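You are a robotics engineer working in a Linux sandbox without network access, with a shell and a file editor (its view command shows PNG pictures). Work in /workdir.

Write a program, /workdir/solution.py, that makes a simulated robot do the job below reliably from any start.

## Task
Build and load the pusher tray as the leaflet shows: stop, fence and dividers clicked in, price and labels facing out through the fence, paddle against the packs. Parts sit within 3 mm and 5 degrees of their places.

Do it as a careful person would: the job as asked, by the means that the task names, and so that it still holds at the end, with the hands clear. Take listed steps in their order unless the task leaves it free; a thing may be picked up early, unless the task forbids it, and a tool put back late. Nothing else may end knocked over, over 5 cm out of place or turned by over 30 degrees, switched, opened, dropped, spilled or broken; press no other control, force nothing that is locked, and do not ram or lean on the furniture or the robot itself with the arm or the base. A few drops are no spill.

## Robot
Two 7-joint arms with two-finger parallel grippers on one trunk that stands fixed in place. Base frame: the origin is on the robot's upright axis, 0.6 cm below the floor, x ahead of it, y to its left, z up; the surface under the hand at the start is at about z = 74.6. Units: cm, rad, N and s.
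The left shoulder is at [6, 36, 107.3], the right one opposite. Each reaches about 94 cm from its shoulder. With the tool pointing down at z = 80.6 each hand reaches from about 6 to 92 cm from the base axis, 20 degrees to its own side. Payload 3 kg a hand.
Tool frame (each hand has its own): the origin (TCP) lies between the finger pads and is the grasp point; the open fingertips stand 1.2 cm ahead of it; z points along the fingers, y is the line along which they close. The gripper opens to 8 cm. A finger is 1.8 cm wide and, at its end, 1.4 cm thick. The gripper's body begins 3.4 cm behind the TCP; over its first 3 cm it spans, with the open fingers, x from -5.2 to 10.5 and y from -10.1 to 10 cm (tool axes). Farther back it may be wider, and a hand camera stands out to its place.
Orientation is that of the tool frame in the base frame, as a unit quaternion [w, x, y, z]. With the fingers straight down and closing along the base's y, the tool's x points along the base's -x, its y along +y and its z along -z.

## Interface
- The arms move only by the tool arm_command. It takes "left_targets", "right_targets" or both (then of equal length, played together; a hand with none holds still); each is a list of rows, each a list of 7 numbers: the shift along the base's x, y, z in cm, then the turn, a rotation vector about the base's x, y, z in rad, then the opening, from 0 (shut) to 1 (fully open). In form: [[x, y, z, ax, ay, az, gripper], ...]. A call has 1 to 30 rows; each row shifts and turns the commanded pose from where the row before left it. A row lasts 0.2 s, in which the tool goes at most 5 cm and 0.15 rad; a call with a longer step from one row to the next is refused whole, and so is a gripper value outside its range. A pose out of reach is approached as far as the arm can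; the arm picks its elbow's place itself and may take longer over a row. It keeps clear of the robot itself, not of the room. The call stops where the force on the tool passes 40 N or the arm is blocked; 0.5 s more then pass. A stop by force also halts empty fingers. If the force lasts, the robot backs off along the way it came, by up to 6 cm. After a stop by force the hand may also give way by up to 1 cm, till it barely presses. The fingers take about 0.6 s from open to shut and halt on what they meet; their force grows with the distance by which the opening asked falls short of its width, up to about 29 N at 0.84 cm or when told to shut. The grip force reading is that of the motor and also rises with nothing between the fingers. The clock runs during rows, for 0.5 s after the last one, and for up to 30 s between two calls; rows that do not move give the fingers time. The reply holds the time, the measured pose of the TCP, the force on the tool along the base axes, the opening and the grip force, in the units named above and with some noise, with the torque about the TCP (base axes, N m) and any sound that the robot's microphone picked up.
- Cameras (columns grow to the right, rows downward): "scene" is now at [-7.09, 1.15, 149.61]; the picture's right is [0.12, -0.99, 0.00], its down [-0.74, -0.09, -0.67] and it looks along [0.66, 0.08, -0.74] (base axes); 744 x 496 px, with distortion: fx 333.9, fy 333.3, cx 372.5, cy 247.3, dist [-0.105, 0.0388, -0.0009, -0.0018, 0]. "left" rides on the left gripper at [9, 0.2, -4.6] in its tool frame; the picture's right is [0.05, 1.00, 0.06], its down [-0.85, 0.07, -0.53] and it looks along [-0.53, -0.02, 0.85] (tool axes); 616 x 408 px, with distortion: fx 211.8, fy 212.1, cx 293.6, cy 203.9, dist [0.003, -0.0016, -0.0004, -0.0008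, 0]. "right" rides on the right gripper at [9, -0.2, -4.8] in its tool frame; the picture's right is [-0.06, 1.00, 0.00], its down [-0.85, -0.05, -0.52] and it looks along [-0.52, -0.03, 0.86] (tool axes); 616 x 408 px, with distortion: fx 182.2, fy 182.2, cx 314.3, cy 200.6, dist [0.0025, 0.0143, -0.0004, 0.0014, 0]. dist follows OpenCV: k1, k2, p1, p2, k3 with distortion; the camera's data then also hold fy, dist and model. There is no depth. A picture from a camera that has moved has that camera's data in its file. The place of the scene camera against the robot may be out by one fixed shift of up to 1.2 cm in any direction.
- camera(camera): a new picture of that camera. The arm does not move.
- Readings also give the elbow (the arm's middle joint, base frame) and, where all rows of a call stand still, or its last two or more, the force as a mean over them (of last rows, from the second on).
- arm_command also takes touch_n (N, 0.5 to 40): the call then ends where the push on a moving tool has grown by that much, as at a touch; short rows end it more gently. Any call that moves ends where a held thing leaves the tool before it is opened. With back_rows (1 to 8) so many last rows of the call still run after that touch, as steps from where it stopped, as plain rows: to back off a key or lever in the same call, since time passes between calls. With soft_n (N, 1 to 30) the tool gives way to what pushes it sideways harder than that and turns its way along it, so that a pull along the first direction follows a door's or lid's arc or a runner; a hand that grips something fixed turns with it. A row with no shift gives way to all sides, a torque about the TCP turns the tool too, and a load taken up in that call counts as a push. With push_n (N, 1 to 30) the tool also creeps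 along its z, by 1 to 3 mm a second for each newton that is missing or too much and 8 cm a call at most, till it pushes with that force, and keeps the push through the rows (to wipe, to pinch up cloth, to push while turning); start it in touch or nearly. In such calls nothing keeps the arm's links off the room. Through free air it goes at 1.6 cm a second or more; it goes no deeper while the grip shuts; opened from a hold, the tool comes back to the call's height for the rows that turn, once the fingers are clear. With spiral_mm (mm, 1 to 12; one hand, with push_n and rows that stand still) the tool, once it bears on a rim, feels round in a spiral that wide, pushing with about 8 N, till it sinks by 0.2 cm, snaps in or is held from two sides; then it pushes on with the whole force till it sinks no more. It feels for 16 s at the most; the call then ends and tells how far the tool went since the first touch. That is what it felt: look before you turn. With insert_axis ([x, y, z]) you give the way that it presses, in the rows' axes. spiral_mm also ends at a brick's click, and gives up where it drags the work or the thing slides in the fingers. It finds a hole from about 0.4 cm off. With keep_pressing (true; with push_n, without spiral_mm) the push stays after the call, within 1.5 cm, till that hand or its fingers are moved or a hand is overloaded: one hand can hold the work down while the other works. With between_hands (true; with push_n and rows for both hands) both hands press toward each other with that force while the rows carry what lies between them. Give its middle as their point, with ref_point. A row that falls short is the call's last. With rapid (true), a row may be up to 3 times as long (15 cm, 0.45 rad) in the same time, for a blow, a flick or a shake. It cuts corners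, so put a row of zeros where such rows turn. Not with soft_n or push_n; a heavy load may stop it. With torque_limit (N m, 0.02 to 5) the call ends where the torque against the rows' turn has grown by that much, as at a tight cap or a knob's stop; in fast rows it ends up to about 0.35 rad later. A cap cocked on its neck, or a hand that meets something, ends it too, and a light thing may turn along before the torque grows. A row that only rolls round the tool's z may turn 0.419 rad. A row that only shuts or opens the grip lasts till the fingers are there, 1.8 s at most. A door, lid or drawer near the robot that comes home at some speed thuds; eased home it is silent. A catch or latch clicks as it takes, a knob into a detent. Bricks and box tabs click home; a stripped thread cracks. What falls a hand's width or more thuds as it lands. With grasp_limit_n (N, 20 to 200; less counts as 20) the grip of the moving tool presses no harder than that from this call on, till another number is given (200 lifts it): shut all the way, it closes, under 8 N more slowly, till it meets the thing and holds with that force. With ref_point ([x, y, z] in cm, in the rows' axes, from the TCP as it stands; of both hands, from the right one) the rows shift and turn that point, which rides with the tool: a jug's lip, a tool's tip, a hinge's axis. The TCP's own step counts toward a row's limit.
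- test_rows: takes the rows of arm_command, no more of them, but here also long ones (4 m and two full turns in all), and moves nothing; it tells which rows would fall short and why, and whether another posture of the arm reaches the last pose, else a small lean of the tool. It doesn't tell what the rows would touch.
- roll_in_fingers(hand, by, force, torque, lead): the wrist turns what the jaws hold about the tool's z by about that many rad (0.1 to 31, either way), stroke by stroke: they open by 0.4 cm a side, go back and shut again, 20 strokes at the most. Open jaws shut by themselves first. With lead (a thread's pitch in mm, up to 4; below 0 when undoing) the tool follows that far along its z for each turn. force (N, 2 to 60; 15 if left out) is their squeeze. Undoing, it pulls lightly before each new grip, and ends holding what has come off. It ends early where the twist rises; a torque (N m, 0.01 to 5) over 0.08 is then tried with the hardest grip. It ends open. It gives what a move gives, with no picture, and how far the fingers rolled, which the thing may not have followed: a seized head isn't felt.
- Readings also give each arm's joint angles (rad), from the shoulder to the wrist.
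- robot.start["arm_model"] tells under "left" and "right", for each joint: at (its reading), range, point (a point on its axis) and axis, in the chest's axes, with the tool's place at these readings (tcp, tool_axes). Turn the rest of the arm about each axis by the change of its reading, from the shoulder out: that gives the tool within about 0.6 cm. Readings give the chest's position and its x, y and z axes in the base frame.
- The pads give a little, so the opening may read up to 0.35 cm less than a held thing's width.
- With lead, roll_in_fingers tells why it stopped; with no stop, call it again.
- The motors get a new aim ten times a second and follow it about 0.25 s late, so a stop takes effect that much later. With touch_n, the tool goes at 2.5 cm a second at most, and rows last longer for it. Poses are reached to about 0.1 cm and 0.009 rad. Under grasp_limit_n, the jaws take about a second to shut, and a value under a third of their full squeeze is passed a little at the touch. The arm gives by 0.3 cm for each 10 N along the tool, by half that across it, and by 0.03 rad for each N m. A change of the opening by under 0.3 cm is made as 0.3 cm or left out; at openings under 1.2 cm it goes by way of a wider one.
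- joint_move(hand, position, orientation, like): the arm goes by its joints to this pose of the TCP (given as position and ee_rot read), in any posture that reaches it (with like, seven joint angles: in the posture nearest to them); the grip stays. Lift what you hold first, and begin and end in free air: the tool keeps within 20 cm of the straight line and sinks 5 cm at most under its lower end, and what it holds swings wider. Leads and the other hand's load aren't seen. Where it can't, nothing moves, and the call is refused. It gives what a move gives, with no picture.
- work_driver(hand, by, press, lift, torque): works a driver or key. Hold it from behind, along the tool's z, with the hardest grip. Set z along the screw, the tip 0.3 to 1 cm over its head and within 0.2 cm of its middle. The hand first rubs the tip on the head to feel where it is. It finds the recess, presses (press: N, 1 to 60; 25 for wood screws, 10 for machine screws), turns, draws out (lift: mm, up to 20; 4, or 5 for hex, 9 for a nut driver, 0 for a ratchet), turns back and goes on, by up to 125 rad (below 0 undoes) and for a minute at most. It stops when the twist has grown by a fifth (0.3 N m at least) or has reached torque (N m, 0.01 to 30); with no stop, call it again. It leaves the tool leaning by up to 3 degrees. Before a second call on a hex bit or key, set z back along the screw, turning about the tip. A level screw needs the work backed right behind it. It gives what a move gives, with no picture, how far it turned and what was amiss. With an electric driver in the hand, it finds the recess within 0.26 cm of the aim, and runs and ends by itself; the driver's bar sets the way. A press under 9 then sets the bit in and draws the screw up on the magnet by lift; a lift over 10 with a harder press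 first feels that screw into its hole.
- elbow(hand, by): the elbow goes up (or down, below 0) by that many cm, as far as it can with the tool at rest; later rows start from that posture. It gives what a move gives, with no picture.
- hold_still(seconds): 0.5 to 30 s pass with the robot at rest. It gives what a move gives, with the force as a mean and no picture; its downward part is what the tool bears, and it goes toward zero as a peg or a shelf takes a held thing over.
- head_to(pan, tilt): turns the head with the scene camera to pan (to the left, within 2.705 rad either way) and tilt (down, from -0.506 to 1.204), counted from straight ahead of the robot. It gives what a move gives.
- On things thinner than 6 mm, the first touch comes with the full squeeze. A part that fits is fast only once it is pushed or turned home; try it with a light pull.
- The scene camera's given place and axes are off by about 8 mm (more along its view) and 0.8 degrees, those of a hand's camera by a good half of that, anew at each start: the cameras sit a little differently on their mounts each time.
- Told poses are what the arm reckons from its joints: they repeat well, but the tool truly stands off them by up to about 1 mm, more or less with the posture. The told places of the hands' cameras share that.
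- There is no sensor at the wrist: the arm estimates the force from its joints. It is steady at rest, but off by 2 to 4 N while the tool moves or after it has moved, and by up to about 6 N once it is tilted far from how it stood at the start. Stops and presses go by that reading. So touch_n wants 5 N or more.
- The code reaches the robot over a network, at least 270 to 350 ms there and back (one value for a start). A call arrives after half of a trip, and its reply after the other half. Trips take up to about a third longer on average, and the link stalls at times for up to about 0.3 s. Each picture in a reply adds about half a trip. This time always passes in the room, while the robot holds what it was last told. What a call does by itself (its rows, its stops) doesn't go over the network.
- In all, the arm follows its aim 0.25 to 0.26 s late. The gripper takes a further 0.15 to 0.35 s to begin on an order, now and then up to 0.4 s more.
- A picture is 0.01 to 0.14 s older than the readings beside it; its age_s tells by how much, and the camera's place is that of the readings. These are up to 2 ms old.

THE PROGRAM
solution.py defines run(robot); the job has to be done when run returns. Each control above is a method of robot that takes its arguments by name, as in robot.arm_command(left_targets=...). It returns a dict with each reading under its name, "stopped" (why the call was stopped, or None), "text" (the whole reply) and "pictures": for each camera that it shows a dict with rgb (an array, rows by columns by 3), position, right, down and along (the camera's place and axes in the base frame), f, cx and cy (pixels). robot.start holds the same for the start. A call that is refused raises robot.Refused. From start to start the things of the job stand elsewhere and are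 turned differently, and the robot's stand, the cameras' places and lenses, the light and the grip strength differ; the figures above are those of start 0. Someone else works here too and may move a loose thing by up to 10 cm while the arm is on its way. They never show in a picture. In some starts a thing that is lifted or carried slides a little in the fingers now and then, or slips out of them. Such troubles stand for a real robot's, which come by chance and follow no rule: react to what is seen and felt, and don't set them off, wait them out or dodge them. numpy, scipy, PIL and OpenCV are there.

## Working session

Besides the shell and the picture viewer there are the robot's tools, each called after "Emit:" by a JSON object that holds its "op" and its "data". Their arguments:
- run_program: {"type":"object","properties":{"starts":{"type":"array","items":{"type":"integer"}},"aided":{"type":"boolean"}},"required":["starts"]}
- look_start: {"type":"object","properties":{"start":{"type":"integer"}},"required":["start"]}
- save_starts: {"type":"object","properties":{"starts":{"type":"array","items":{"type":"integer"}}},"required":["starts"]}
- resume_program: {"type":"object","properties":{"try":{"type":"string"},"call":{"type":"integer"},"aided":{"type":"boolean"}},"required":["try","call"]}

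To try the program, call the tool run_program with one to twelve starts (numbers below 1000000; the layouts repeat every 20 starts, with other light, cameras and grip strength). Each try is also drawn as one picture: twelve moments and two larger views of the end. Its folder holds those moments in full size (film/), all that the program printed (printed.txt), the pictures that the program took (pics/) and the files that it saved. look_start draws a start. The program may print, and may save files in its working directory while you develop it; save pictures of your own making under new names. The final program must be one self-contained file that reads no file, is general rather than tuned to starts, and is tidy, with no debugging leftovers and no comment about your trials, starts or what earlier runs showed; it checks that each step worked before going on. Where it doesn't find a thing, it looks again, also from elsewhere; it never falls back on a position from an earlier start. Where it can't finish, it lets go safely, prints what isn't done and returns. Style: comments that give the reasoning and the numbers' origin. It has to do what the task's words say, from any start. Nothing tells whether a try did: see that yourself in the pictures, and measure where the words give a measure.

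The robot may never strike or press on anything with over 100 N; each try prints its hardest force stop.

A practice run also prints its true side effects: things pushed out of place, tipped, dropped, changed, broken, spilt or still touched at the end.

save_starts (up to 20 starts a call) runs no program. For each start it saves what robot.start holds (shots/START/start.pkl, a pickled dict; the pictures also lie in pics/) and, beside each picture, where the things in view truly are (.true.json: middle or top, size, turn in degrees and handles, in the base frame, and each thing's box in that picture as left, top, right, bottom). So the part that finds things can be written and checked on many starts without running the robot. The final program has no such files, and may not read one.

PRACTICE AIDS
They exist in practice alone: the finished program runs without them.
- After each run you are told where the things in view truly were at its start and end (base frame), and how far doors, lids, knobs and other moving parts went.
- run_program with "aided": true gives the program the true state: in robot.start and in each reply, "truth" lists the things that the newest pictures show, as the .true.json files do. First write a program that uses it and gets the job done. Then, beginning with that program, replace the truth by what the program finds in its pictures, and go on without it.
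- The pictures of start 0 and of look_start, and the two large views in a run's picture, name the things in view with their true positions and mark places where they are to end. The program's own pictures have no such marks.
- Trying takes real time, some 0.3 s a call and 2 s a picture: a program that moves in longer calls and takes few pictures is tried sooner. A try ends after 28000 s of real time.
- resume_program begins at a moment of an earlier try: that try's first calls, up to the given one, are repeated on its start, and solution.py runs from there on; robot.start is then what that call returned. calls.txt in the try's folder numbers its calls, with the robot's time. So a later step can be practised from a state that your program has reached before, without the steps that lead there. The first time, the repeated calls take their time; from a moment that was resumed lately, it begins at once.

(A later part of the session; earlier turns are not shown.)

```bash
cd /workdir && cat src/d_arm.py src/e_room.py
```

```text
# ---------------------------------------------------------------------------------------------
# The arms
# ---------------------------------------------------------------------------------------------

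OPEN = 8.0                      # the gripper's full opening
ROW_CM, ROW_RAD, ROWS = 4.8, 0.145, 30      # just under what arm_command takes


def beads(*strings):
    """Balls (x, y, z, radius) that overlap along each (from, to, radius)."""
    return np.array([(*centre, radius) for a, b, radius in strings
                     for centre in np.linspace(a, b, 1 + int(np.ceil(np.linalg.norm(np.subtract(b, a))
                                                                     / max(radius, 0.9))))])


# The hand as balls in the tool frame; a finger's y counts from its pad.
FINGER = beads(*[((x, 0.3, z), (x, 1.1, z), 0.3) for x in (-0.63, 0, 0.63) for z in (0.93, 0.2)],
               ((0, 0.95, -0.6), (0, 0.95, -0.6), 0.95), ((0, 1.2, -1.7), (0, 1.5, -2.8), 1.15))
HAND = beads(((0, -8.5, -5.4), (0, 8.5, -5.4), 2.1), ((0, -7.5, -9), (0, 7.5, -9), 3.0),       # body
             *[((x, -0.7, z), (x, 0.7, z), 0.7) for x, z in ((-4.6, -5.1), (-4.6, -7.5))],      # rear block
             ((-3.8, 0, -6), (-3.8, 0, -6.8), 1.4),
             *[((x, -0.7, z), (x, 0.7, z), 0.7) for x, z in ((8.55, -5.4), (9.9, -6.8))],       # camera
             ((8.3, 0, -5.9), (9.1, 0, -6.9), 1.2), ((7, 0, -7.6), (4, 0, -8.7), 1.4),
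             ((0, 0, -13), (0, 0, -27), 4.7), ((0, -6.8, -13.5), (0, 6.8, -13.5), 2.6))         # wrist


class Trouble(Exception):
    """A step did not go as planned."""


class Arm:
    """One arm: its model, its latest readings and its moves."""

    def __init__(self, robot, name, listen):
        self.robot, self.name, self.listen = robot, name, listen
        self.side = 1 if name == "left" else -1
        model = robot.start["arm_model"][name]
        chest = pose(robot.start["chest position"], np.transpose(robot.start["chest axes"]))
        self.zero = np.array(model["at"])
        self.low, self.high = np.transpose(model["range"])
        self.points, self.axes = carry(chest, model["point"]), unit(model["axis"]) @ chest[:3, :3].T
        self.tool = chest @ pose(model["tcp"], Rotation.from_matrix(np.transpose(model["tool_axes"])).as_matrix())
        self.shoulder = self.points[0]
        self.read(robot.start)
        self.aim, self.opening = self.pose, self.width      # what was last commanded
        self.load = self.hold = None                        # the thing held, and its pose in the tool frame

    def read(self, reply):
        w, x, y, z = reply[self.name + "_ee_rot"]
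        self.pose = pose(reply[self.name + "_position"], Rotation.from_quat([x, y, z, w]).as_matrix())
        self.joints = np.array(reply[self.name + "_joint angles"])
        self.width = reply[self.name + "_width"]
        self.force = np.array(reply.get(self.name + "_mean force", reply[self.name + "_wrist_force"]))

    def forward(self, joints):
        """Tool poses, and each joint's point and axis, for rows of joint angles."""
        T = np.tile(np.eye(4), (len(joints), 1, 1))
        points, axes = [], []
        for point, axis, angle in zip(self.points, self.axes, (joints - self.zero).T):
            points.append(T[:, :3, :3] @ point + T[:, :3, 3])
            axes.append(T[:, :3, :3] @ axis)
            T[:, :3, :3] = T[:, :3, :3] @ Rotation.from_rotvec(np.outer(angle, axis)).as_matrix()
            T[:, :3, 3] = points[-1] - T[:, :3, :3] @ point
        return T @ self.tool, np.stack(points, axis=1), np.stack(axes, axis=1)

    def postures(self, tools, joints=None):
        """Joint angles for tool poses, elbow up as the arm prefers it, and how strained they are.

        The strain is near 0 in an easy posture, 1 and more near a joint's end, a straight elbow
        or a straight wrist, and infinite out of reach.
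        """
        tools = np.array(tools).reshape(-1, 4, 4)
        middle = (self.low + self.high) / 2
        if joints is None:
            joints = np.tile([0, 0.3, 0, 2.0, 0, 0.85, middle[6]], (len(tools), 1))
            out = tools[:, :3, 3] - 20 * tools[:, :3, 2] - self.shoulder
            joints[:, 0] = np.arctan2(out[:, 1], out[:, 0]) * self.axes[0, 2]
            now, _, axes = self.forward(joints)
            twist = Rotation.from_matrix(tools[:, :3, :3] @ now[:, :3, :3].transpose(0, 2, 1)).as_quat()
            joints[:, 6] += 2 * np.arctan2((twist[:, :3] * axes[:, 6]).sum(axis=1), twist[:, 3])
        for bias in [0.03] * 7 + [0] * 5:
            now, points, axes = self.forward(joints)
            # 30 cm weigh as much as one radian.
            miss = np.c_[(tools - now)[:, :3, 3] / 30,
                         Rotation.from_matrix(tools[:, :3, :3] @ now[:, :3, :3].transpose(0, 2, 1)).as_rotvec()]
            J = np.concatenate([np.cross(axes, now[:, None, :3, 3] - points) / 30, axes], axis=2)
            pull = bias * np.array([0, 0, 1, 0, 0.05, 0, 0])
            step = np.linalg.solve(J @ J.transpose(0, 2, 1) + np.diag(pull + 0.003 + bias),
                                   J @ miss[..., None] - (pull * joints)[..., None])[..., 0]
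            joints = joints + step / np.maximum(1, abs(step).max(axis=1, keepdims=True) / 0.6)
            joints[:, 6] = (joints[:, 6] - middle[6] + np.pi) % (2 * np.pi) - np.pi + middle[6]
        spare = np.minimum(joints - self.low, self.high - joints).min(axis=1)
        strain = (np.maximum(0, 1.3 - spare / 0.4) ** 2 + np.maximum(0, 2.6 - joints[:, 3] / 0.4) ** 2
                  + np.maximum(0, 1 - joints[:, 5] / 0.35) ** 2 + (joints[:, 4] / 1.5) ** 4)
        return joints, np.where((np.linalg.norm(miss, axis=1) < 0.004) & (spare > 0.06), strain, np.inf)

    def balls(self, tools, joints, width):
        """Centres (pose by ball) and radii of balls that fill the hand and the arm."""
        finger = FINGER + [0, width / 2, 0, 0]
        hand = np.vstack([finger, finger * [1, -1, 1, 1], HAND])
        tools = np.array(tools).reshape(-1, 4, 4)
        points = self.forward(np.reshape(joints, (-1, 7)))[1]
        behind_wrist = tools[:, :3, 3] - 20.7 * tools[:, :3, 2]
        centres, radii = [hand[:, :3] @ tools[:, :3, :3].transpose(0, 2, 1) + tools[:, None, :3, 3]], [hand[:, 3]]
        for a, b, count, radius in ((behind_wrist, points[:, 5], 3, 5.5), (points[:, 5], points[:, 3], 8, 8.0),
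                                    (points[:, 3], points[:, 1], 5, 9.0)):
            centres.append(np.linspace(a, b, count, axis=1))
            radii.append(np.full(count, radius))
        return np.concatenate(centres, axis=1), np.concatenate(radii)

    def rows(self, poses, pace):
        rows, last = [], self.aim
        for goal in poses:
            step = step_between(last, goal)
            length = max(np.linalg.norm(step[:3]) / ROW_CM, np.linalg.norm(step[3:]) / ROW_RAD)
            count = max(1, int(np.ceil(length / pace)))
            rows += [[*map(float, step / count), float(np.clip(self.opening / OPEN, 0, 1))]] * count
            last = goal
        return rows

    def can_follow(self, poses):
        """Ask the robot whether it reaches all along these poses."""
        try:
            reply = self.robot.test_rows(**{self.name + "_targets": self.rows(poses, np.inf)})
        except self.robot.Refused:
            return False
        return "every row is in reach" in reply["text"]

    def go(self, *poses, pace=1.0, **options):
        """Move through the poses at that share of full speed. Tells why it stopped early, if it did."""
        rows = self.rows(poses, pace)
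        for first in range(0, len(rows), ROWS):
            reply = self.robot.arm_command(**{self.name + "_targets": rows[first:first + ROWS]}, **options)
            self.listen(reply)
            if reply["stopped"]:
                self.aim = self.pose
                return reply["stopped"]
        self.aim = poses[-1]
        return None

    def set_opening(self, opening, **options):
        self.opening = opening
        return self.go(self.aim, **options)
# ---------------------------------------------------------------------------------------------
# Keeping clear
# ---------------------------------------------------------------------------------------------

FAR = 6.0           # gaps wider than this are all alike
PASSING = 2.2       # gap kept at speed: the arm lags behind its aim and rounds corners


class Room:
    """What is known to be in the way: the table, the things on it and the two arms."""

    def __init__(self, arms, table):
        self.arms, self.table = arms, table
        self.things = []
        self.unseen = 11.0      # until the table is surveyed, anything as tall as a pack may be anywhere

    def other(self, arm):
        return self.arms[self.arms[0] is arm]

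    def of_kind(self, kind):
        return [thing for thing in self.things if thing.kind is kind]

    def gaps_to(self, things, centres, radii):
        """For each row of balls, its least gap to the things."""
        gaps = np.full(centres.shape[:2], FAR)
        radii = np.broadcast_to(radii, gaps.shape)
        for thing in things:
            local = carry(inverse(thing.pose), centres)
            near = np.maximum(thing.body.low - local, local - thing.body.high).max(axis=2) - radii < FAR
            if near.any():
                gaps[near] = np.minimum(gaps[near], thing.body.gap(local[near]) - radii[near])
        return gaps.min(axis=1)

    def clearance(self, arm, tools, joints, width, ignore=(), alone=False):
        """Least gaps of the arm at each tool pose: to things and the other arm, and to the table."""
        centres, radii = arm.balls(tools, joints, width)
        gaps = self.gaps_to([t for t in self.things if t is not arm.load and t not in ignore], centres, radii)
        if not alone:
            other = self.other(arm)
            theirs, sizes = other.balls(other.pose, other.joints, other.width)
            mine, big = radii > 0.9, sizes > 0.9
            between = cdist(centres[:, mine].reshape(-1, 3), theirs[0, big]) - sizes[big]
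            # The robot holds its arms apart by itself and would fall short; leave it 2 cm more.
            gaps = np.minimum(gaps, (between.min(axis=1).reshape(len(gaps), -1) - radii[mine]).min(axis=1) - 2)
        return gaps, (centres[..., 2] - radii).min(axis=1) - self.table - self.unseen

    def passing_gaps(self, arm, tools, joints):
        """Least gaps of the arm, with what it holds, to everything else."""
        gaps = np.minimum(*self.clearance(arm, tools, joints, max(arm.width, arm.opening)))
        if arm.load:
            points = np.array([carry(T @ arm.hold, arm.load.body.points[::3]) for T in tools])
            others = [t for t in self.things if t is not arm.load]
            gaps = np.min([gaps, self.gaps_to(others, points, 0), points[..., 2].min(axis=1) - self.table], axis=0)
        return gaps

    def routes(self, arm, goal):
        """Clear ways from the arm's aim to the goal, lowest first: up, across and down.

        The tool turns as it would if each joint went straight to its new angle, which takes the
        wrist round the way that its end stops allow.
        """
        start = arm.aim
        last, strain = arm.postures(goal)
        if np.isinf(strain[0]):
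            return
        share = np.linspace(0, 1, 2 + int(abs(last[0] - arm.joints).max() / 0.9) | 1)[:, None]
        seeds = arm.joints + share * (last - arm.joints)
        across = arm.forward(seeds)[0]
        across[0], across[-1] = start, goal
        line = start[:3, 3] + share * (goal - start)[:3, 3]
        at_ends = self.passing_gaps(arm, [start, goal], seeds[[0, -1]])
        top = max(start[2, 3], goal[2, 3])
        for height, bend in [(-np.inf, 0)] + [(top + up, bend) for up in (0, 4, 8, 13, 20, 28) for bend in (0, 14, -10)]:
            across[:, :3, 3] = line - bend * np.sin(np.pi * share) * X
            across[:, 2, 3] = np.maximum(line[:, 2], height)
            keys, key_seeds = [start, *across.copy(), goal], np.vstack([seeds[0], seeds, seeds[-1]])
            tools, joints = [], []
            for A, B, a, b in zip(keys, keys[1:], key_seeds, key_seeds[1:]):
                distance, angle = apart(A, B)
                for part in np.linspace(0, 1, 2 + int(distance / 2.5 + angle / 0.2))[1:]:
                    tools.append(stepped(A, part * step_between(A, B)))
                    joints.append(a + part * (b - a))
            joints, strain = arm.postures(tools, np.array(joints))
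            # Near its ends, a way need be no freer than the end itself.
            wanted = np.min([np.minimum(PASSING, gap - 0.15 + 0.15 * np.linalg.norm((tools - end)[:, :3, 3], axis=1))
                             for gap, end in zip(at_ends, (start, goal))], axis=0)
            if np.isfinite(strain[2:]).all() and (self.passing_gaps(arm, tools, joints) >= wanted).all():
                yield keys[1:]

    def travel(self, arm, goal, then=()):
        """Take the arm to the goal, if the robot reaches that and the poses meant to follow."""
        for route in itertools.islice(self.routes(arm, goal), 3):
            if arm.can_follow([*route, *then]):
                # A repeated pose is a row at rest, which lets the arm catch up at a corner.
                stopped = arm.go(route[0], *route[:-1], *route[-2:], pace=0.7 if arm.load else 1.0)
                distance, angle = apart(arm.pose, goal)
                if stopped or distance > 1 or angle > 3 * DEG:
                    arm.aim = arm.pose
                    raise Trouble(stopped or f"the {arm.name} arm fell short")
                return True
        return False
```

```bash
cd /workdir && for f in dev/lib.py dev/truth.py dev/rec.py dev/e5.py tmp/t4.py tmp/t5.py; do echo "#### $f"; cat $f; done
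```

```text
#### dev/lib.py
# dev helpers: load the sources, truth -> things
import glob,json,pickle,sys,time,os
for _f in sorted(glob.glob('/workdir/src/*.py')): exec(compile(open(_f).read(),_f,'exec'))
exec(open('/workdir/dev/truth.py').read())
np.set_printoptions(precision=2,suppress=True,linewidth=170)
def load_run(d):
    """-> arms, cams, views (each with .call,.state), log"""
    log=pickle.load(open(d+'/log.pkl','rb'))
    class R: start=log[0][2]
    arms=[Arm(R,n,None) for n in('left','right')]
    files=[f for f in sorted(glob.glob(d+'/pics/*.png'),key=lambda f:int(os.path.basename(f).split('_')[0])) if not os.path.basename(f).startswith('000')]
    pts=np.array([(x,y,74.2) for x in range(40,86,2) for y in range(-44,45,2)],float)
    cams={}; views=[]
    for i,(name,kw,r) in enumerate(log):
        if 'left_position' in r: [a.read(r) for a in arms]
        if name=='camera':
            c=kw['camera']; f=files.pop(0); p=dict(r['pictures'][c],rgb=cv2.imread(f)[...,::-1])
            if c not in cams: cams[c]=Camera(c,p)
            v=View(cams[c],p,[(b[0][0],b[1]) for b in(a.balls(a.pose,a.joints,a.width) for a in arms)],pts); v.f=f; v.call=i; v.truth=r.get('truth'); v.tools=[a.pose for a in arms]; views.append(v)
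    return arms,cams,views,log
def layout(n):
    T={}
    for f in glob.glob(f'/workdir/shots/{n%20}/pics/*.true.json'):
        for a in json.load(open(f))['things']: T[(a['name'],tuple(a['centre']))]=a
    return true_things(list(T.values()))
def crop(v,things,size=300,pad=14,gam=.7,dots=True):
    P=np.vstack([carry(t.pose,t.look.points[~t.look.hides(carry(inverse(t.pose),v.eye),t.look.points,-.01)]) for t in things]); u=v.project(P)
    u0=v.project(carry(things[0].pose,things[0].body.corners)); u0=np.clip(u0,0,v.camera.size)
    m=(u0.min(0)+u0.max(0))/2; k=size/((u0.max(0)-u0.min(0)).max()+2*pad)*(1 if v.camera.name=='scene' else -1)
    im=cv2.warpAffine(v.rgb[...,::-1],np.array([[k,0,size/2-k*m[0]],[0,k,size/2-k*m[1]]]),(size,size),flags=cv2.INTER_CUBIC); im=(255*np.clip(im*.6,0,1)**gam).astype(np.uint8)
    if dots:
        for q in u: cv2.circle(im,tuple(np.round(np.clip(size/2+(q-m)*k,-9,999)).astype(int).tolist()),1 if size>350 else 0,(255,0,255),-1)
    return im
def sheet(ims,c,out='/workdir/tmp/m.png'):
    ims=list(ims)
    while len(ims)%c: ims.append(ims[0]*0)
    cv2.imwrite(out,np.vstack([np.hstack(ims[i:i+c]) for i in range(0,len(ims),c)]))
SURVEYS=sorted(glob.glob('/workdir/runs/00[78]_*'))
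def start_of(d): return int(d.rstrip('/').split('start')[-1])
def calibrated(d):
    arms,cams,views,log=load_run(d); e,p,s=pickle.load(open('/workdir/tmp/cal.pkl','rb'))[d]
    for c in cams: cams[c].error=e[c]
    return views,Thing(TRACK,s,p)
#### dev/truth.py
NAMES={'pusher track':TRACK,'pusher paddle':PADDLE,'coil spring':SPRING,'sprout price card':CARD,'slim sprout pack':PACK,'rear stop':STOP,'clear fence':FENCE,'lane divider':DIVIDER,'spring holder':SPRING_HOLDER,'card holder':CARD_HOLDER,'leaflet':LEAFLET}
def true_things(tr):
    t=[a for a in tr if a['name']=='pusher track'][0]; s=t['size'][0]/30; z=float(np.mean([a['foot_top_z'][0] for a in tr if a['name'] in NAMES and a['name'] not in('coil spring','sprout price card')]))
    out=[]
    for a in tr:
        if a['name'] not in NAMES: continue
        k=NAMES[a['name']]; R=turn(a['yaw']*DEG*Z); sc=s
        if k is LEAFLET:
            sc=a['size'][0]/42.0; R=turn((a['yaw']+90)*DEG*Z)
        if k in(FENCE,STOP) and a['tilt']>45: R=R@turn(90*DEG*Y)
        if k is SPRING: R=turn(a['yaw']*DEG*Z)
        th=Thing(k,sc,R); th.pose=pose(np.array(a['centre'])-R[:3,:3]@th.body.middle,R[:3,:3]); th.raw=a
        out.append(th)
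    return out,s,z
#### dev/rec.py
import pickle, json, time, traceback
class Recorder:
    """dev only: logs every call and reply (pictures without pixels)"""
    def __init__(s,robot):
        s.r=robot; s.start=robot.start; s.Refused=robot.Refused; s.log=[('start',{},s.thin(robot.start))]; s.n=0; s.truth=robot.start.get('truth')
    def thin(s,r):
        r=dict(r); r['pictures']={k:{a:b for a,b in v.items() if a!='rgb'} for k,v in r.get('pictures',{}).items()}; return r
    def __getattr__(s,name):
        f=getattr(s.r,name)
        def g(**kw):
            s.n+=1
            try: r=f(**kw)
            except s.Refused as e: s.log.append((name,kw,{'refused':str(e)})); raise
            s.log.append((name,kw,s.thin(r)))
            if r.get('truth'): s.truth=r['truth']
            return r
        return g
    def save(s): pickle.dump(s.log,open('log.pkl','wb'))
#### dev/e5.py
DOWN = pose(axes=np.diag([-1.0, 1, -1]))
def run(robot):
    robot=Recorder(robot)
    try: survey(robot)
    except Exception: traceback.print_exc(); print(traceback.format_exc())
    robot.save()
def survey(robot):
    arms=[]
    def listen(r):
        for a in arms: a.read(r)
    arms+= [Arm(robot,n,listen) for n in('left','right')]
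    room=Room(arms,74.6)
    for a in arms: a.mount=inverse(a.pose)@View(robot.start['pictures'][a.name],None,None).told
    for a in arms:
        a.go(pose([min(a.pose[0,3],52),a.pose[1,3],112],DOWN[:3,:3]))
        room.travel(a,shift(38,62*a.side,110)@turn(a.side*.6*Z)@DOWN)
    robot.camera(camera='scene')
    tr=robot.truth; things,s,z=true_things(tr)
    room.things=[t for t in things if t.kind in(TRACK,LEAFLET)]; room.table=z
    c=room.of_kind(TRACK)[0].pose[:3,3]
    def look(a,target,az,el,dist):
        out=target-a.shoulder; az=np.arctan2(out[1],out[0])+az*DEG*a.side
        for daz,de,dd in sorted(itertools.product((0,-20,20,-40,40),(0,-12,12,-24),(0,7,14)),key=lambda v:abs(v[0])/20+abs(v[1])/12+v[2]/8):
            A,E=az+daz*DEG,min(el+de,89)*DEG
            al=np.array([np.cos(E)*np.cos(A),np.cos(E)*np.sin(A),-np.sin(E)]); ri=np.array([-np.sin(A),np.cos(A),0])
            T=pose(target-al*(dist+dd),np.c_[ri,np.cross(al,ri),al])@inverse(a.mount)
            q,st=a.postures(T)
            if st[0]<1 and room.passing_gaps(a,[T],q)[0]>2.5:
                t=time.time(); ok=room.travel(a,T)
                if not ok or abs(q[0]-a.joints).max()>.7: print(a.name,daz,de,dd,ok,q[0].round(2),a.joints.round(2))
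                if ok: robot.camera(camera=a.name); return
        print('no view')
    for a in arms:
        for az,el,d in((-55,60,30),(0,45,30),(10,80,28),(75,58,28)): look(a,c+Z,az,el,d)
        look(a,c+[-17,6*a.side,3],20,78,36)
        look(a,c+[14,30*a.side,3],0,65,36)
        look(a,c+[0,32*a.side,3],50,60,36)
        look(a,c+[-12,30*a.side,3],0,75,36)
        room.travel(a,shift(38,62*a.side,110)@turn(a.side*.6*Z)@DOWN)
#### tmp/t4.py
exec(open('/workdir/dev/lib.py').read())
from multiprocessing import Pool
def one(d):
    views,tr=calibrated(d); things,s,z=layout(start_of(d)); hv=views[1:]
    known=[tr]+[t for t in things if t.kind is LEAFLET]; out=d[-3:]; t0=time.time()
    area=grid(tr.pose[:3,3],34,54,.6)
    n0=len(known)
    for i,k in enumerate((DIVIDER,DIVIDER,PADDLE,STOP,SPRING_HOLDER,CARD_HOLDER,PACK,PACK,PACK,FENCE)*2):
        th=Thing(k,tr.scale,np.eye(4)); rests=[th.sized(k.rests[1 if k in(STOP,FENCE) else 0])]
        if i>=10: o=known.pop(n0); area=grid((*o.middle[:2],tr.pose[2,3]),1.2,1.2,.6)
        c=find(th,rests,area,hv,known)
        if not c: out+=' %s NONE'%k.name; continue
        def err(b):
            e=[b.off(t.pose@w) for t in things if t.kind is k for w in ([np.eye(4)]+([pose(t.body.middle)@turn(np.pi*X)@pose(-t.body.middle)] if k in(STOP,FENCE) else []))]
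            return min(e,key=lambda e:e[0]+e[1])
        b=c[0]; e=err(b); known.append(b); w=[x for x in c[1:] if (err(x)[0]>1 or err(x)[1]>.2 or (k is FENCE and x.off(b.pose)[1]>1))]
        if i>=10 and (k in(PACK,FENCE) or e[0]>.2 or e[1]>.04): out+=' %s %.2f/%.0f (%.2f %.2f%s)'%(k.name[:3],e[0],e[1]/DEG,b.support,b.merit,'|%.2f %.2f'%(w[0].support,w[0].merit) if w else '')
    out+=str([(b.middle-t.middle)@b.pose[:3,:3] for t in things if t.kind is FENCE][0])
    return out+' %.0fs'%(time.time()-t0)
cv2.setNumThreads(0)
with Pool(2) as p:
    for o in p.imap(one,SURVEYS): print(o.replace('0.','.'))
#### tmp/t5.py
exec(open('/workdir/dev/lib.py').read())
from multiprocessing import Pool
def one(d):
    arms,cams,views,log=load_run(d); things,s,z=layout(start_of(d)); sv=views[:1]
    out=d[-3:]; t0=time.time(); known=[]
    for k,sc in((TRACK,1),(LEAFLET,1)):
        area=grid((60,0,74.2),32,45,1) if k is TRACK else grid(known[0].pose[:3,3]+28*X,16,30,1)
        th=Thing(k,sc,np.eye(4)); c=find(th,[np.eye(4)],area,sv,known,spread((2,2,0),(0,0,.2),.07))
        b=c[0]; fit({b:spread((2,2,.01),(0,0,.2),.07)},sv,known); known.append(b)
        t=[t for t in things if t.kind is k]
        out+=' %s %s %s %.2f %.2f'%(k.name,' '.join('%.2f,%.2f'%(x.support,x.merit) for x in c[:3]),np.r_[step_between(t[0].pose,b.pose)[[0,1,5]]*[1,1,57],b.scale-t[0].scale] if t else b.pose[:3,3],b.support,agreement(b,sv,[]))
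    return out+' %.0fs'%(time.time()-t0)
cv2.setNumThreads(0)
with Pool(2) as p:
    for o in p.imap(one,SURVEYS): print(o.replace(' 0.',' .'))
```

View /workdir/start0/pics/000_scene.png

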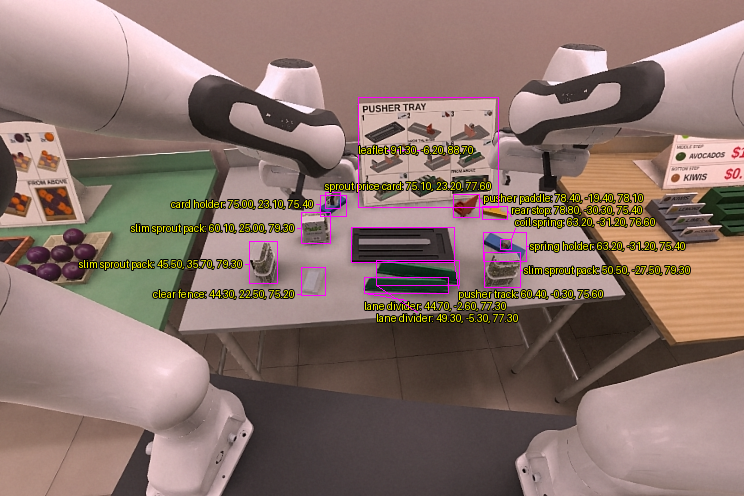

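```bash
cd /workdir && cat dev/mont.py; cat dev/e4.py; ls runs/003_start1/pics runs/005_start1/pics | head -100; head -60 all_truth.txt
```

```text
import sys,cv2,numpy as np,glob,argparse
ap=argparse.ArgumentParser(); ap.add_argument('f',nargs='+'); ap.add_argument('-c',type=int,default=3); ap.add_argument('-s',type=float,default=1); ap.add_argument('-r',action='store_true'); ap.add_argument('--crop',default=None); ap.add_argument('-o',default='/workdir/tmp/m.png'); ap.add_argument('-g',type=float,default=1)
a=ap.parse_args()
ims=[]
for f in a.f:
    im=cv2.imread(f)
    if a.crop:
        x0,y0,x1,y1=map(int,a.crop.split(',')); im=im[y0:y1,x0:x1]
    if a.r: im=im[::-1,::-1].copy()
    if a.g!=1: im=(255*(im/255.)**a.g).astype(np.uint8)
    im=cv2.resize(im,None,fx=a.s,fy=a.s,interpolation=cv2.INTER_CUBIC if a.s>=1 else cv2.INTER_AREA)
    p=f.split('/'); cv2.putText(im,(p[1] if len(p)>2 else '')+' '+p[-1][:-4],(3,14),0,0.45,(255,255,0),1)
    ims.append(im)
H=max(i.shape[0] for i in ims); W=max(i.shape[1] for i in ims)
ims=[np.pad(i,((0,H-i.shape[0]),(0,W-i.shape[1]),(0,0))) for i in ims]
while len(ims)%a.c: ims.append(np.zeros_like(ims[0]))
cv2.imwrite(a.o,np.vstack([np.hstack(ims[i:i+a.c]) for i in range(0,len(ims),a.c)]))
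def run(robot):
    b=Bot(robot)
    z=73.13; s=.975
    aim={h:b.pose(h) for h in('left','right')}
    def go(h,p=None,R=None,g=None,step=4.5,still=0,tag='',**kw):
        p=aim[h][0] if p is None else np.array(p,float); R=aim[h][1] if R is None else R
        rows=b.rows(h,p,R,g,step,frm=aim[h]); rows+=[[0]*6+[b.grip[h]]]*still
        for i in range(0,len(rows),30):
            r=robot.arm_command(**{h+'_targets':rows[i:i+30]},**kw); b.note(r)
            if r['stopped']: break
        p1,R1=b.pose(h); aim[h]=(p1,R1) if r['stopped'] else (p,R)
        ex={k:v for k,v in r.items() if k not in robot.start and 'joints allow' not in k}
        print(tag,h[0],r['time'],'err',(p1-p).round(2),np.degrees(Rot.from_matrix(R1@R.T).as_rotvec()).round(1),'F',r[h+'_wrist_force'],'w',r[h+'_width'],r[h+'_grip_force'],r['stopped'] or '',ex or '')
        return r
    def fr(x,y,yaw): return lambda a,c,d,up=0: np.array([x,y,z+up])+Rz(yaw)@np.array([a,c,d])*s
    def Rt(yaw,lean=0): return Rz(yaw)@Rv([0,-lean,0])@DOWN   # lean>0: camera goes down
    ty=-1.411; T=fr(44.337,-5.507,ty); P=fr(63.825,-25.795,-.715)
    h='right'
    y0=-.715+np.pi/2; y1=ty+np.pi/2
    go(h,P(-2.3,0,6.6,6),Rt(y0),g=.35,tag='above'); 
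    for i in range(2): go(h,tag='settle')
    go(h,P(-2.3,0,6.6),step=2,tag='down'); go(h,g=0,tag='shut'); b.cam(h)
    go(h,P(-2.3,0,6.6,5),step=2,tag='lift')
    go(h,T(8.8,0,7.8,4),Rt(y1),tag='over'); go(h,T(8.8,0,7.8,.3),step=2); b.cam(h)
    go(h,T(8.8,0,7.8,-.3),step=.1,touch_n=5,tag='touch'); go(h,tag='settle')
    go(h,T(8.8,0,7.8,.02),tag='ease')
    for x in (7,5,3,1.2): go(h,T(x,0,7.8,.02),step=.4,touch_n=8,tag='slide')
    b.cam(h)
    go(h,g=.35); go(h,T(1.2,0,7.8,5)); b.cam(h)
    S=fr(41.606,-29.981,-1.409)
    go(h,S(0,0,3,7),Rt(-1.409+np.pi),g=.5); go(h,S(0,0,1.6,1.4),step=2,tag='spring'); go(h,g=0,tag='shut'); go(h,S(0,0,3,7),step=2); b.cam(h)
    go(h,T(1.2+2.3+.85,0,4.8,4),Rt(ty+np.pi,.2)); go(h,T(1.2+2.3+.85+.2,0,4.8,1.5),step=1); b.cam(h)
    go(h,T(1.2+2.3+.85+.2,0,4.8,-.4),step=.2,touch_n=5,tag='seat'); go(h,g=.4); go(h,T(4.6,0,4.8,7),step=2); b.cam(h)
    K=fr(52.362,-30.641,1.275); y0=1.275
    go(h,K(1.05,0,0,9),Rt(y0,-rad(48)),g=.7); go(h,K(1.05,0,0,1.6),step=1.5,tag='stop'); b.cam(h); go(h,g=0,tag='shut'); go(h,K(1,0,0,9),step=2); b.cam(h)
    # TCP lies 0.82 above the middle plane, 2.75 from the foot
    go(h,T(11.8+.84,0,2.75+1.2,6),Rt(ty+np.pi,rad(42))); go(h,T(11.8+.84,0,2.75+1.2,.5),step=1.5); b.cam(h); b.cam('scene')
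    go(h,T(11.8+.84,0,2.75+.6,-.3),step=.1,touch_n=8,tag='in'); b.cam(h)
    go(h,g=.7); go(h,T(13,0,4,8),step=2); go(h,T(11.8,0,4,3),Rt(ty+np.pi),g=0); b.cam(h)
    go(h,T(11.8,0,4,0.8),step=.2,touch_n=5,tag='touch')
    for i in range(6): go(h,aim[h][0]-[0,0,.15],tag='press')
    go(h,T(11.8,0,4,10),g=1,step=2); b.cam(h)
    go(h,[45,-35,98])
    h='left'; Dv=fr(27.472,-4.078,-1.665)
    go(h,Dv(0,0,5,12),Rt(-1.665),g=.3); go(h,Dv(0,0,5.1),step=2); go(h,g=0,tag='shut'); go(h,Dv(0,0,5,10),step=2); b.cam(h)
    go(h,T(-1.2,-5.4,5,10),Rt(ty)); go(h,T(-1.2,-5.4,6.3,.4),step=2); b.cam(h)
    go(h,T(-1.2,-5.4,5.7,-.3),step=.1,touch_n=5,tag='in')
    for i in range(6): go(h,aim[h][0]-[0,0,.15],tag='press')
    go(h,g=.3); go(h,T(-1.2,-5.4,6.3,12)); b.cam(h)
    Pk=fr(54.1,33.5,rad(-99))
    go(h,Pk(0,0,9,8),Rt(rad(-99)),g=1); go(h,Pk(0,0,8.6),step=2); go(h,g=0,grasp_limit_n=20,tag='shut'); b.cam(h); go(h,Pk(0,0,8.6,2),step=1); b.cam(h)
    go(h,Pk(0,0,8.6),step=1); go(h,g=1); go(h,Pk(0,0,7),step=1); go(h,g=0,tag='shut low'); go(h,g=0,grasp_limit_n=200,tag='hard');  go(h,g=1); go(h,Pk(0,0,9,8))
runs/003_start1/pics:
000_left.json
000_left.png
000_right.json
000_right.png
000_scene.json
000_scene.png
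003_left.json
003_left.png
006_left.json
006_left.png
008_left.json
008_left.png
011_left.json
011_left.png
013_left.json
013_left.png
015_left.json
015_left.png
018_left.json
018_left.png
020_left.json
020_left.png
023_left.json
023_left.png
025_left.json
025_left.png
029_left.json
029_left.png
031_left.json
031_left.png
033_left.json
033_left.png
036_left.json
036_left.png
038_left.json
038_left.png
040_left.json
040_left.png
043_left.json
043_left.png
045_left.json
045_left.png
048_left.json
048_left.png
052_left.json
052_left.png
054_left.json
054_left.png
057_left.json
057_left.png
059_left.json
059_left.png
062_left.json
062_left.png
064_left.json
064_left.png
067_left.json
067_left.png
071_right.json
071_right.png
073_right.json
073_right.png
076_right.json
076_right.png
078_right.json
078_right.png
081_right.json
081_right.png
083_right.json
083_right.png
086_right.json
086_right.png
090_right.json
090_right.png
092_right.json
092_right.png
095_right.json
095_right.png
097_right.json
097_right.png
100_right.json
100_right.png
103_right.json
103_right.png
106_right.json
106_right.png

runs/005_start1/pics:
000_left.json
000_left.png
000_right.json
000_right.png
000_scene.json
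000_scene.png
007_right.json
007_right.png
012_right.json
012_right.png
022_right.json
--- 0 [48.18, 20.25, 101.37] [57.21, -26.91, 103.89] [0.122, 0.838] [('scene', (496, 744), 333.9), ('right', (408, 616), 182.2), ('left', (408, 616), 211.8)]
   pusher track [60.4, -0.3, 75.6] [29.5, 13.0, 1.9] -83.0 0 [74.6, 76.5] 
   pusher paddle [78.4, -19.4, 78.1] [4.9, 7.1, 7.1] 46.0 0 [74.6, 81.7] 
   coil spring [63.2, -31.2, 76.6] [2.6, 2.5, 2.0] 59.0 90 [75.3, 77.8] 
   sprout price card [75.1, 23.2, 77.6] [5.9, 0.2, 5.3] -34.0 3 [75.0, 80.3] 
   slim sprout pack [50.5, -27.5, 79.3] [8.3, 4.5, 9.3] 103.0 0 [74.6, 83.9] 
   slim sprout pack [60.1, 25.0, 79.3] [8.3, 4.5, 9.3] -77.0 0 [74.6, 83.9] 
   slim sprout pack [45.5, 35.7, 79.3] [8.3, 4.5, 9.3] -173.0 0 [74.6, 83.9] 
   rear stop [78.8, -30.3, 75.4] [1.6, 7.9, 3.3] -10.0 90 [74.6, 76.2] 
   clear fence [44.3, 22.5, 75.2] [1.2, 7.9, 4.3] -92.0 90 [74.6, 75.8] 
   lane divider [44.7, -2.6, 77.3] [22.6, 1.2, 5.3] -85.0 0 [74.6, 79.9] 
   lane divider [49.3, -5.3, 77.3] [22.6, 1.2, 5.3] -93.0 0 [74.6, 79.9] 
   spring holder [63.2, -31.2, 75.4] [11.8, 4.3, 1.6] -121.0 0 [74.6, 76.2] 
   card holder [75.0, 23.1, 75.4] [8.8, 3.9, 1.6] -34.0 0 [74.6, 76.2] 
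   leaflet [91.3, -6.2, 88.7] [44.5, 20.4, 28.1] -76.0 0 [74.6, 102.7] 
--- 1 [57.23, 30.56, 101.13] [60.66, -28.0, 98.01] [0.127, 0.986] [('scene', (496, 744), 403.0), ('right', (408, 616), 195.9), ('left', (408, 616), 229.8)]
   pusher track [44.3, -5.5, 74.1] [29.2, 12.9, 1.9] -81.0 0 [73.2, 75.1] 
   pusher paddle [63.8, -25.8, 76.7] [4.9, 7.0, 7.0] -41.0 0 [73.1, 80.2] 
   coil spring [41.6, -30.0, 75.1] [2.5, 2.5, 2.0] 99.0 90 [73.8, 76.4] 
   sprout price card [44.5, 21.4, 76.2] [5.8, 0.2, 5.3] -74.0 3 [73.5, 78.8] 
   slim sprout pack [56.7, 20.3, 77.8] [8.3, 4.5, 9.3] 26.0 0 [73.1, 82.4] 
   slim sprout pack [27.0, -22.2, 77.8] [8.3, 4.5, 9.3] -92.0 0 [73.1, 82.4] 
   slim sprout pack [54.1, 33.5, 77.8] [8.3, 4.5, 9.3] -99.0 0 [73.1, 82.4] 
   rear stop [52.4, -30.6, 73.9] [1.6, 7.8, 3.3] 73.0 90 [73.1, 74.7] 
   clear fence [38.5, 20.0, 73.7] [1.2, 7.8, 4.3] 10.0 90 [73.1, 74.3] 
   lane divider [27.5, -4.1, 75.8] [22.4, 1.2, 5.3] -95.0 0 [73.1, 78.4] 
   lane divider [32.4, -12.5, 75.8] [22.4, 1.2, 5.3] -88.0 0 [73.1, 78.4] 
   spring holder [41.6, -30.0, 73.9] [11.7, 4.3, 1.6] -81.0 0 [73.1, 74.7] 
   card holder [44.4, 21.3, 73.9] [8.8, 3.9, 1.6] -74.0 0 [73.1, 74.7] 
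   leaflet [74.7, 6.3, 85.7] [39.8, 18.3, 25.1] -97.0 0 [73.1, 98.3] 
--- 2 [65.52, 11.62, 100.66] [51.93, -46.13, 102.8] [-0.072, 0.883] [('scene', (496, 744), 309.8), ('right', (408, 616), 215.3), ('left', (408, 616), 223.4)]
   pusher track [55.9, -15.9, 74.5] [29.4, 12.9, 1.9] -109.0 0 [73.5, 75.4] 
   pusher paddle [74.0, 26.7, 77.0] [4.9, 7.1, 7.1] -111.0 0 [73.5, 80.6] 
   coil spring [48.8, -38.5, 75.5] [2.5, 2.5, 2.0] 89.0 90 [74.2, 76.7] 
   sprout price card [58.8, -38.3, 76.6] [5.9, 0.2, 5.3] 76.0 3 [73.9, 79.2] 
   slim sprout pack [71.8, 5.0, 78.2] [8.3, 4.5, 9.3] 64.0 0 [73.5, 82.8] 
   slim sprout pack [54.7, 7.2, 78.2] [8.3, 4.5, 9.3] -51.0 0 [73.5, 82.8] 
   slim sprout pack [34.6, -30.9, 78.2] [8.3, 4.5, 9.3] 78.0 0 [73.5, 82.8] 
   rear stop [64.3, -46.1, 74.3] [1.6, 7.8, 3.3] 111.0 90 [73.5, 75.1] 
   clear fence [44.5, 6.9, 74.1] [1.2, 7.8, 4.3] -59.0 90 [73.5, 74.7] 
   lane divider [37.0, -12.0, 76.2] [22.5, 1.2, 5.3] -86.0 0 [73.5, 78.8] 
   lane divider [43.4, -15.5, 76.2] [22.5, 1.2, 5.3] -108.0 0 [73.5, 78.8] 
   spring holder [48.8, -38.5, 74.3] [11.8, 4.3, 1.6] -91.0 0 [73.5, 75.1] 
   card holder [58.9, -38.4, 74.3] [8.8, 3.9, 1.6] 76.0 0 [73.5, 75.1] 
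   leaflet [84.7, -22.9, 87.6] [44.4, 20.4, 28.1] -96.0 0 [73.5, 101.6] 
--- 3 [58.12, 22.87, 106.72] [51.13, -24.23, 99.39] [0.019, 0.803] [('scene', (496, 744), 340.8), ('right', (408, 616), 214.5), ('left', (408, 616), 164.6)]
   pusher track [72.9, -3.4, 75.6] [32.1, 14.1, 2.1] 102.0 0 [74.6, 76.7] 
   pusher paddle [83.4, -32.8, 78.4] [5.3, 7.7, 7.7] 178.0 0 [74.6, 82.3] 
   coil spring [62.7, -25.3, 76.7] [2.8, 2.8, 2.1] -81.0 90 [75.3, 78.1] 
   sprout price card [79.2, 40.5, 77.9] [6.4, 0.2, 5.8] 66.0 3 [75.0, 80.8] 
   slim sprout pack [79.9, 24.1, 79.7] [9.1, 4.9, 10.2] -103.0 0 [74.6, 84.8] 
   slim sprout pack [70.6, 23.8, 79.7] [9.1, 4.9, 10.2] 140.0 0 [74.6, 84.8] 
   slim sprout pack [53.2, -30.7, 79.7] [9.1, 4.9, 10.2] -132.0 0 [74.6, 84.8] 
   rear stop [63.5, -39.6, 75.5] [1.7, 8.6, 3.6] -93.0 90 [74.6, 76.3] 
   clear fence [56.6, 22.9, 75.2] [1.3, 8.6, 4.7] -40.0 90 [74.6, 75.9] 
   lane divider [48.9, 7.1, 77.5] [24.6, 1.3, 5.8] -88.0 0 [74.6, 80.4] 
   lane divider [55.2, -4.2, 77.5] [24.6, 1.3, 5.8] -90.0 0 [74.6, 80.4] 
   spring holder [62.7, -25.3, 75.5] [12.8, 4.7, 1.7] -82.0 0 [74.6, 76.3] 
   card holder [79.4, 40.4, 75.5] [9.6, 4.3, 1.7] 66.0 0 [74.6, 76.3] 
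--- 4 [65.05, 25.56, 104.11] [52.94, -24.11, 101.72] [-0.098, 0.894] [('scene', (496, 744), 348.7), ('right', (408, 616), 267.9), ('left', (408, 616), 197.0)]
```

```bash
cd /workdir && ls runs/002_start0/pics | tr '\n' ' '; cat dev/e1.py
```

```text
000_left.json 000_left.png 000_right.json 000_right.png 000_scene.json 000_scene.png 004_left.json 004_left.png 006_left.json 006_left.png 009_left.json 009_left.png 011_left.json 011_left.png 013_left.json 013_left.png 016_left.json 016_left.png 018_left.json 018_left.png 020_left.json 020_left.png 023_left.json 023_left.png 025_left.json 025_left.png def run(robot):
    b=Bot(robot)
    print(robot.start['truth'] if 'truth' in robot.start else None)
    print(os.getcwd(), os.cpu_count())
    h='left'
    c=np.array([87,-7,88.7]); az=rad(14)
    side=np.array([-np.sin(az),np.cos(az),0]); fw=np.array([np.cos(az),np.sin(az),0])
    b.go('right',[45,-45,110])
    p,R=b.view_pose(h,c,az,rad(25),24)
    r=b.go(h,p,R); print(r['text']); print(r.keys(), r['pictures'].keys())
    r=robot.camera(camera=h); print(r['text'],r.keys())
    for dz in (7,-1,-7):
        for dy in (13,0,-13):
            p,R=b.view_pose(h,c+side*dy+[0,0,dz]+fw*dz*0.36,az,rad(25),15)
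            b.go(h,p,R); b.cam(h)
```

```bash
cd /workdir && python dev/mont.py -r -c 3 -s 0.8 runs/002_start0/pics/0{06,09,11,13,16,18,20,23,25}_left.png
```

```text
(no output)
```

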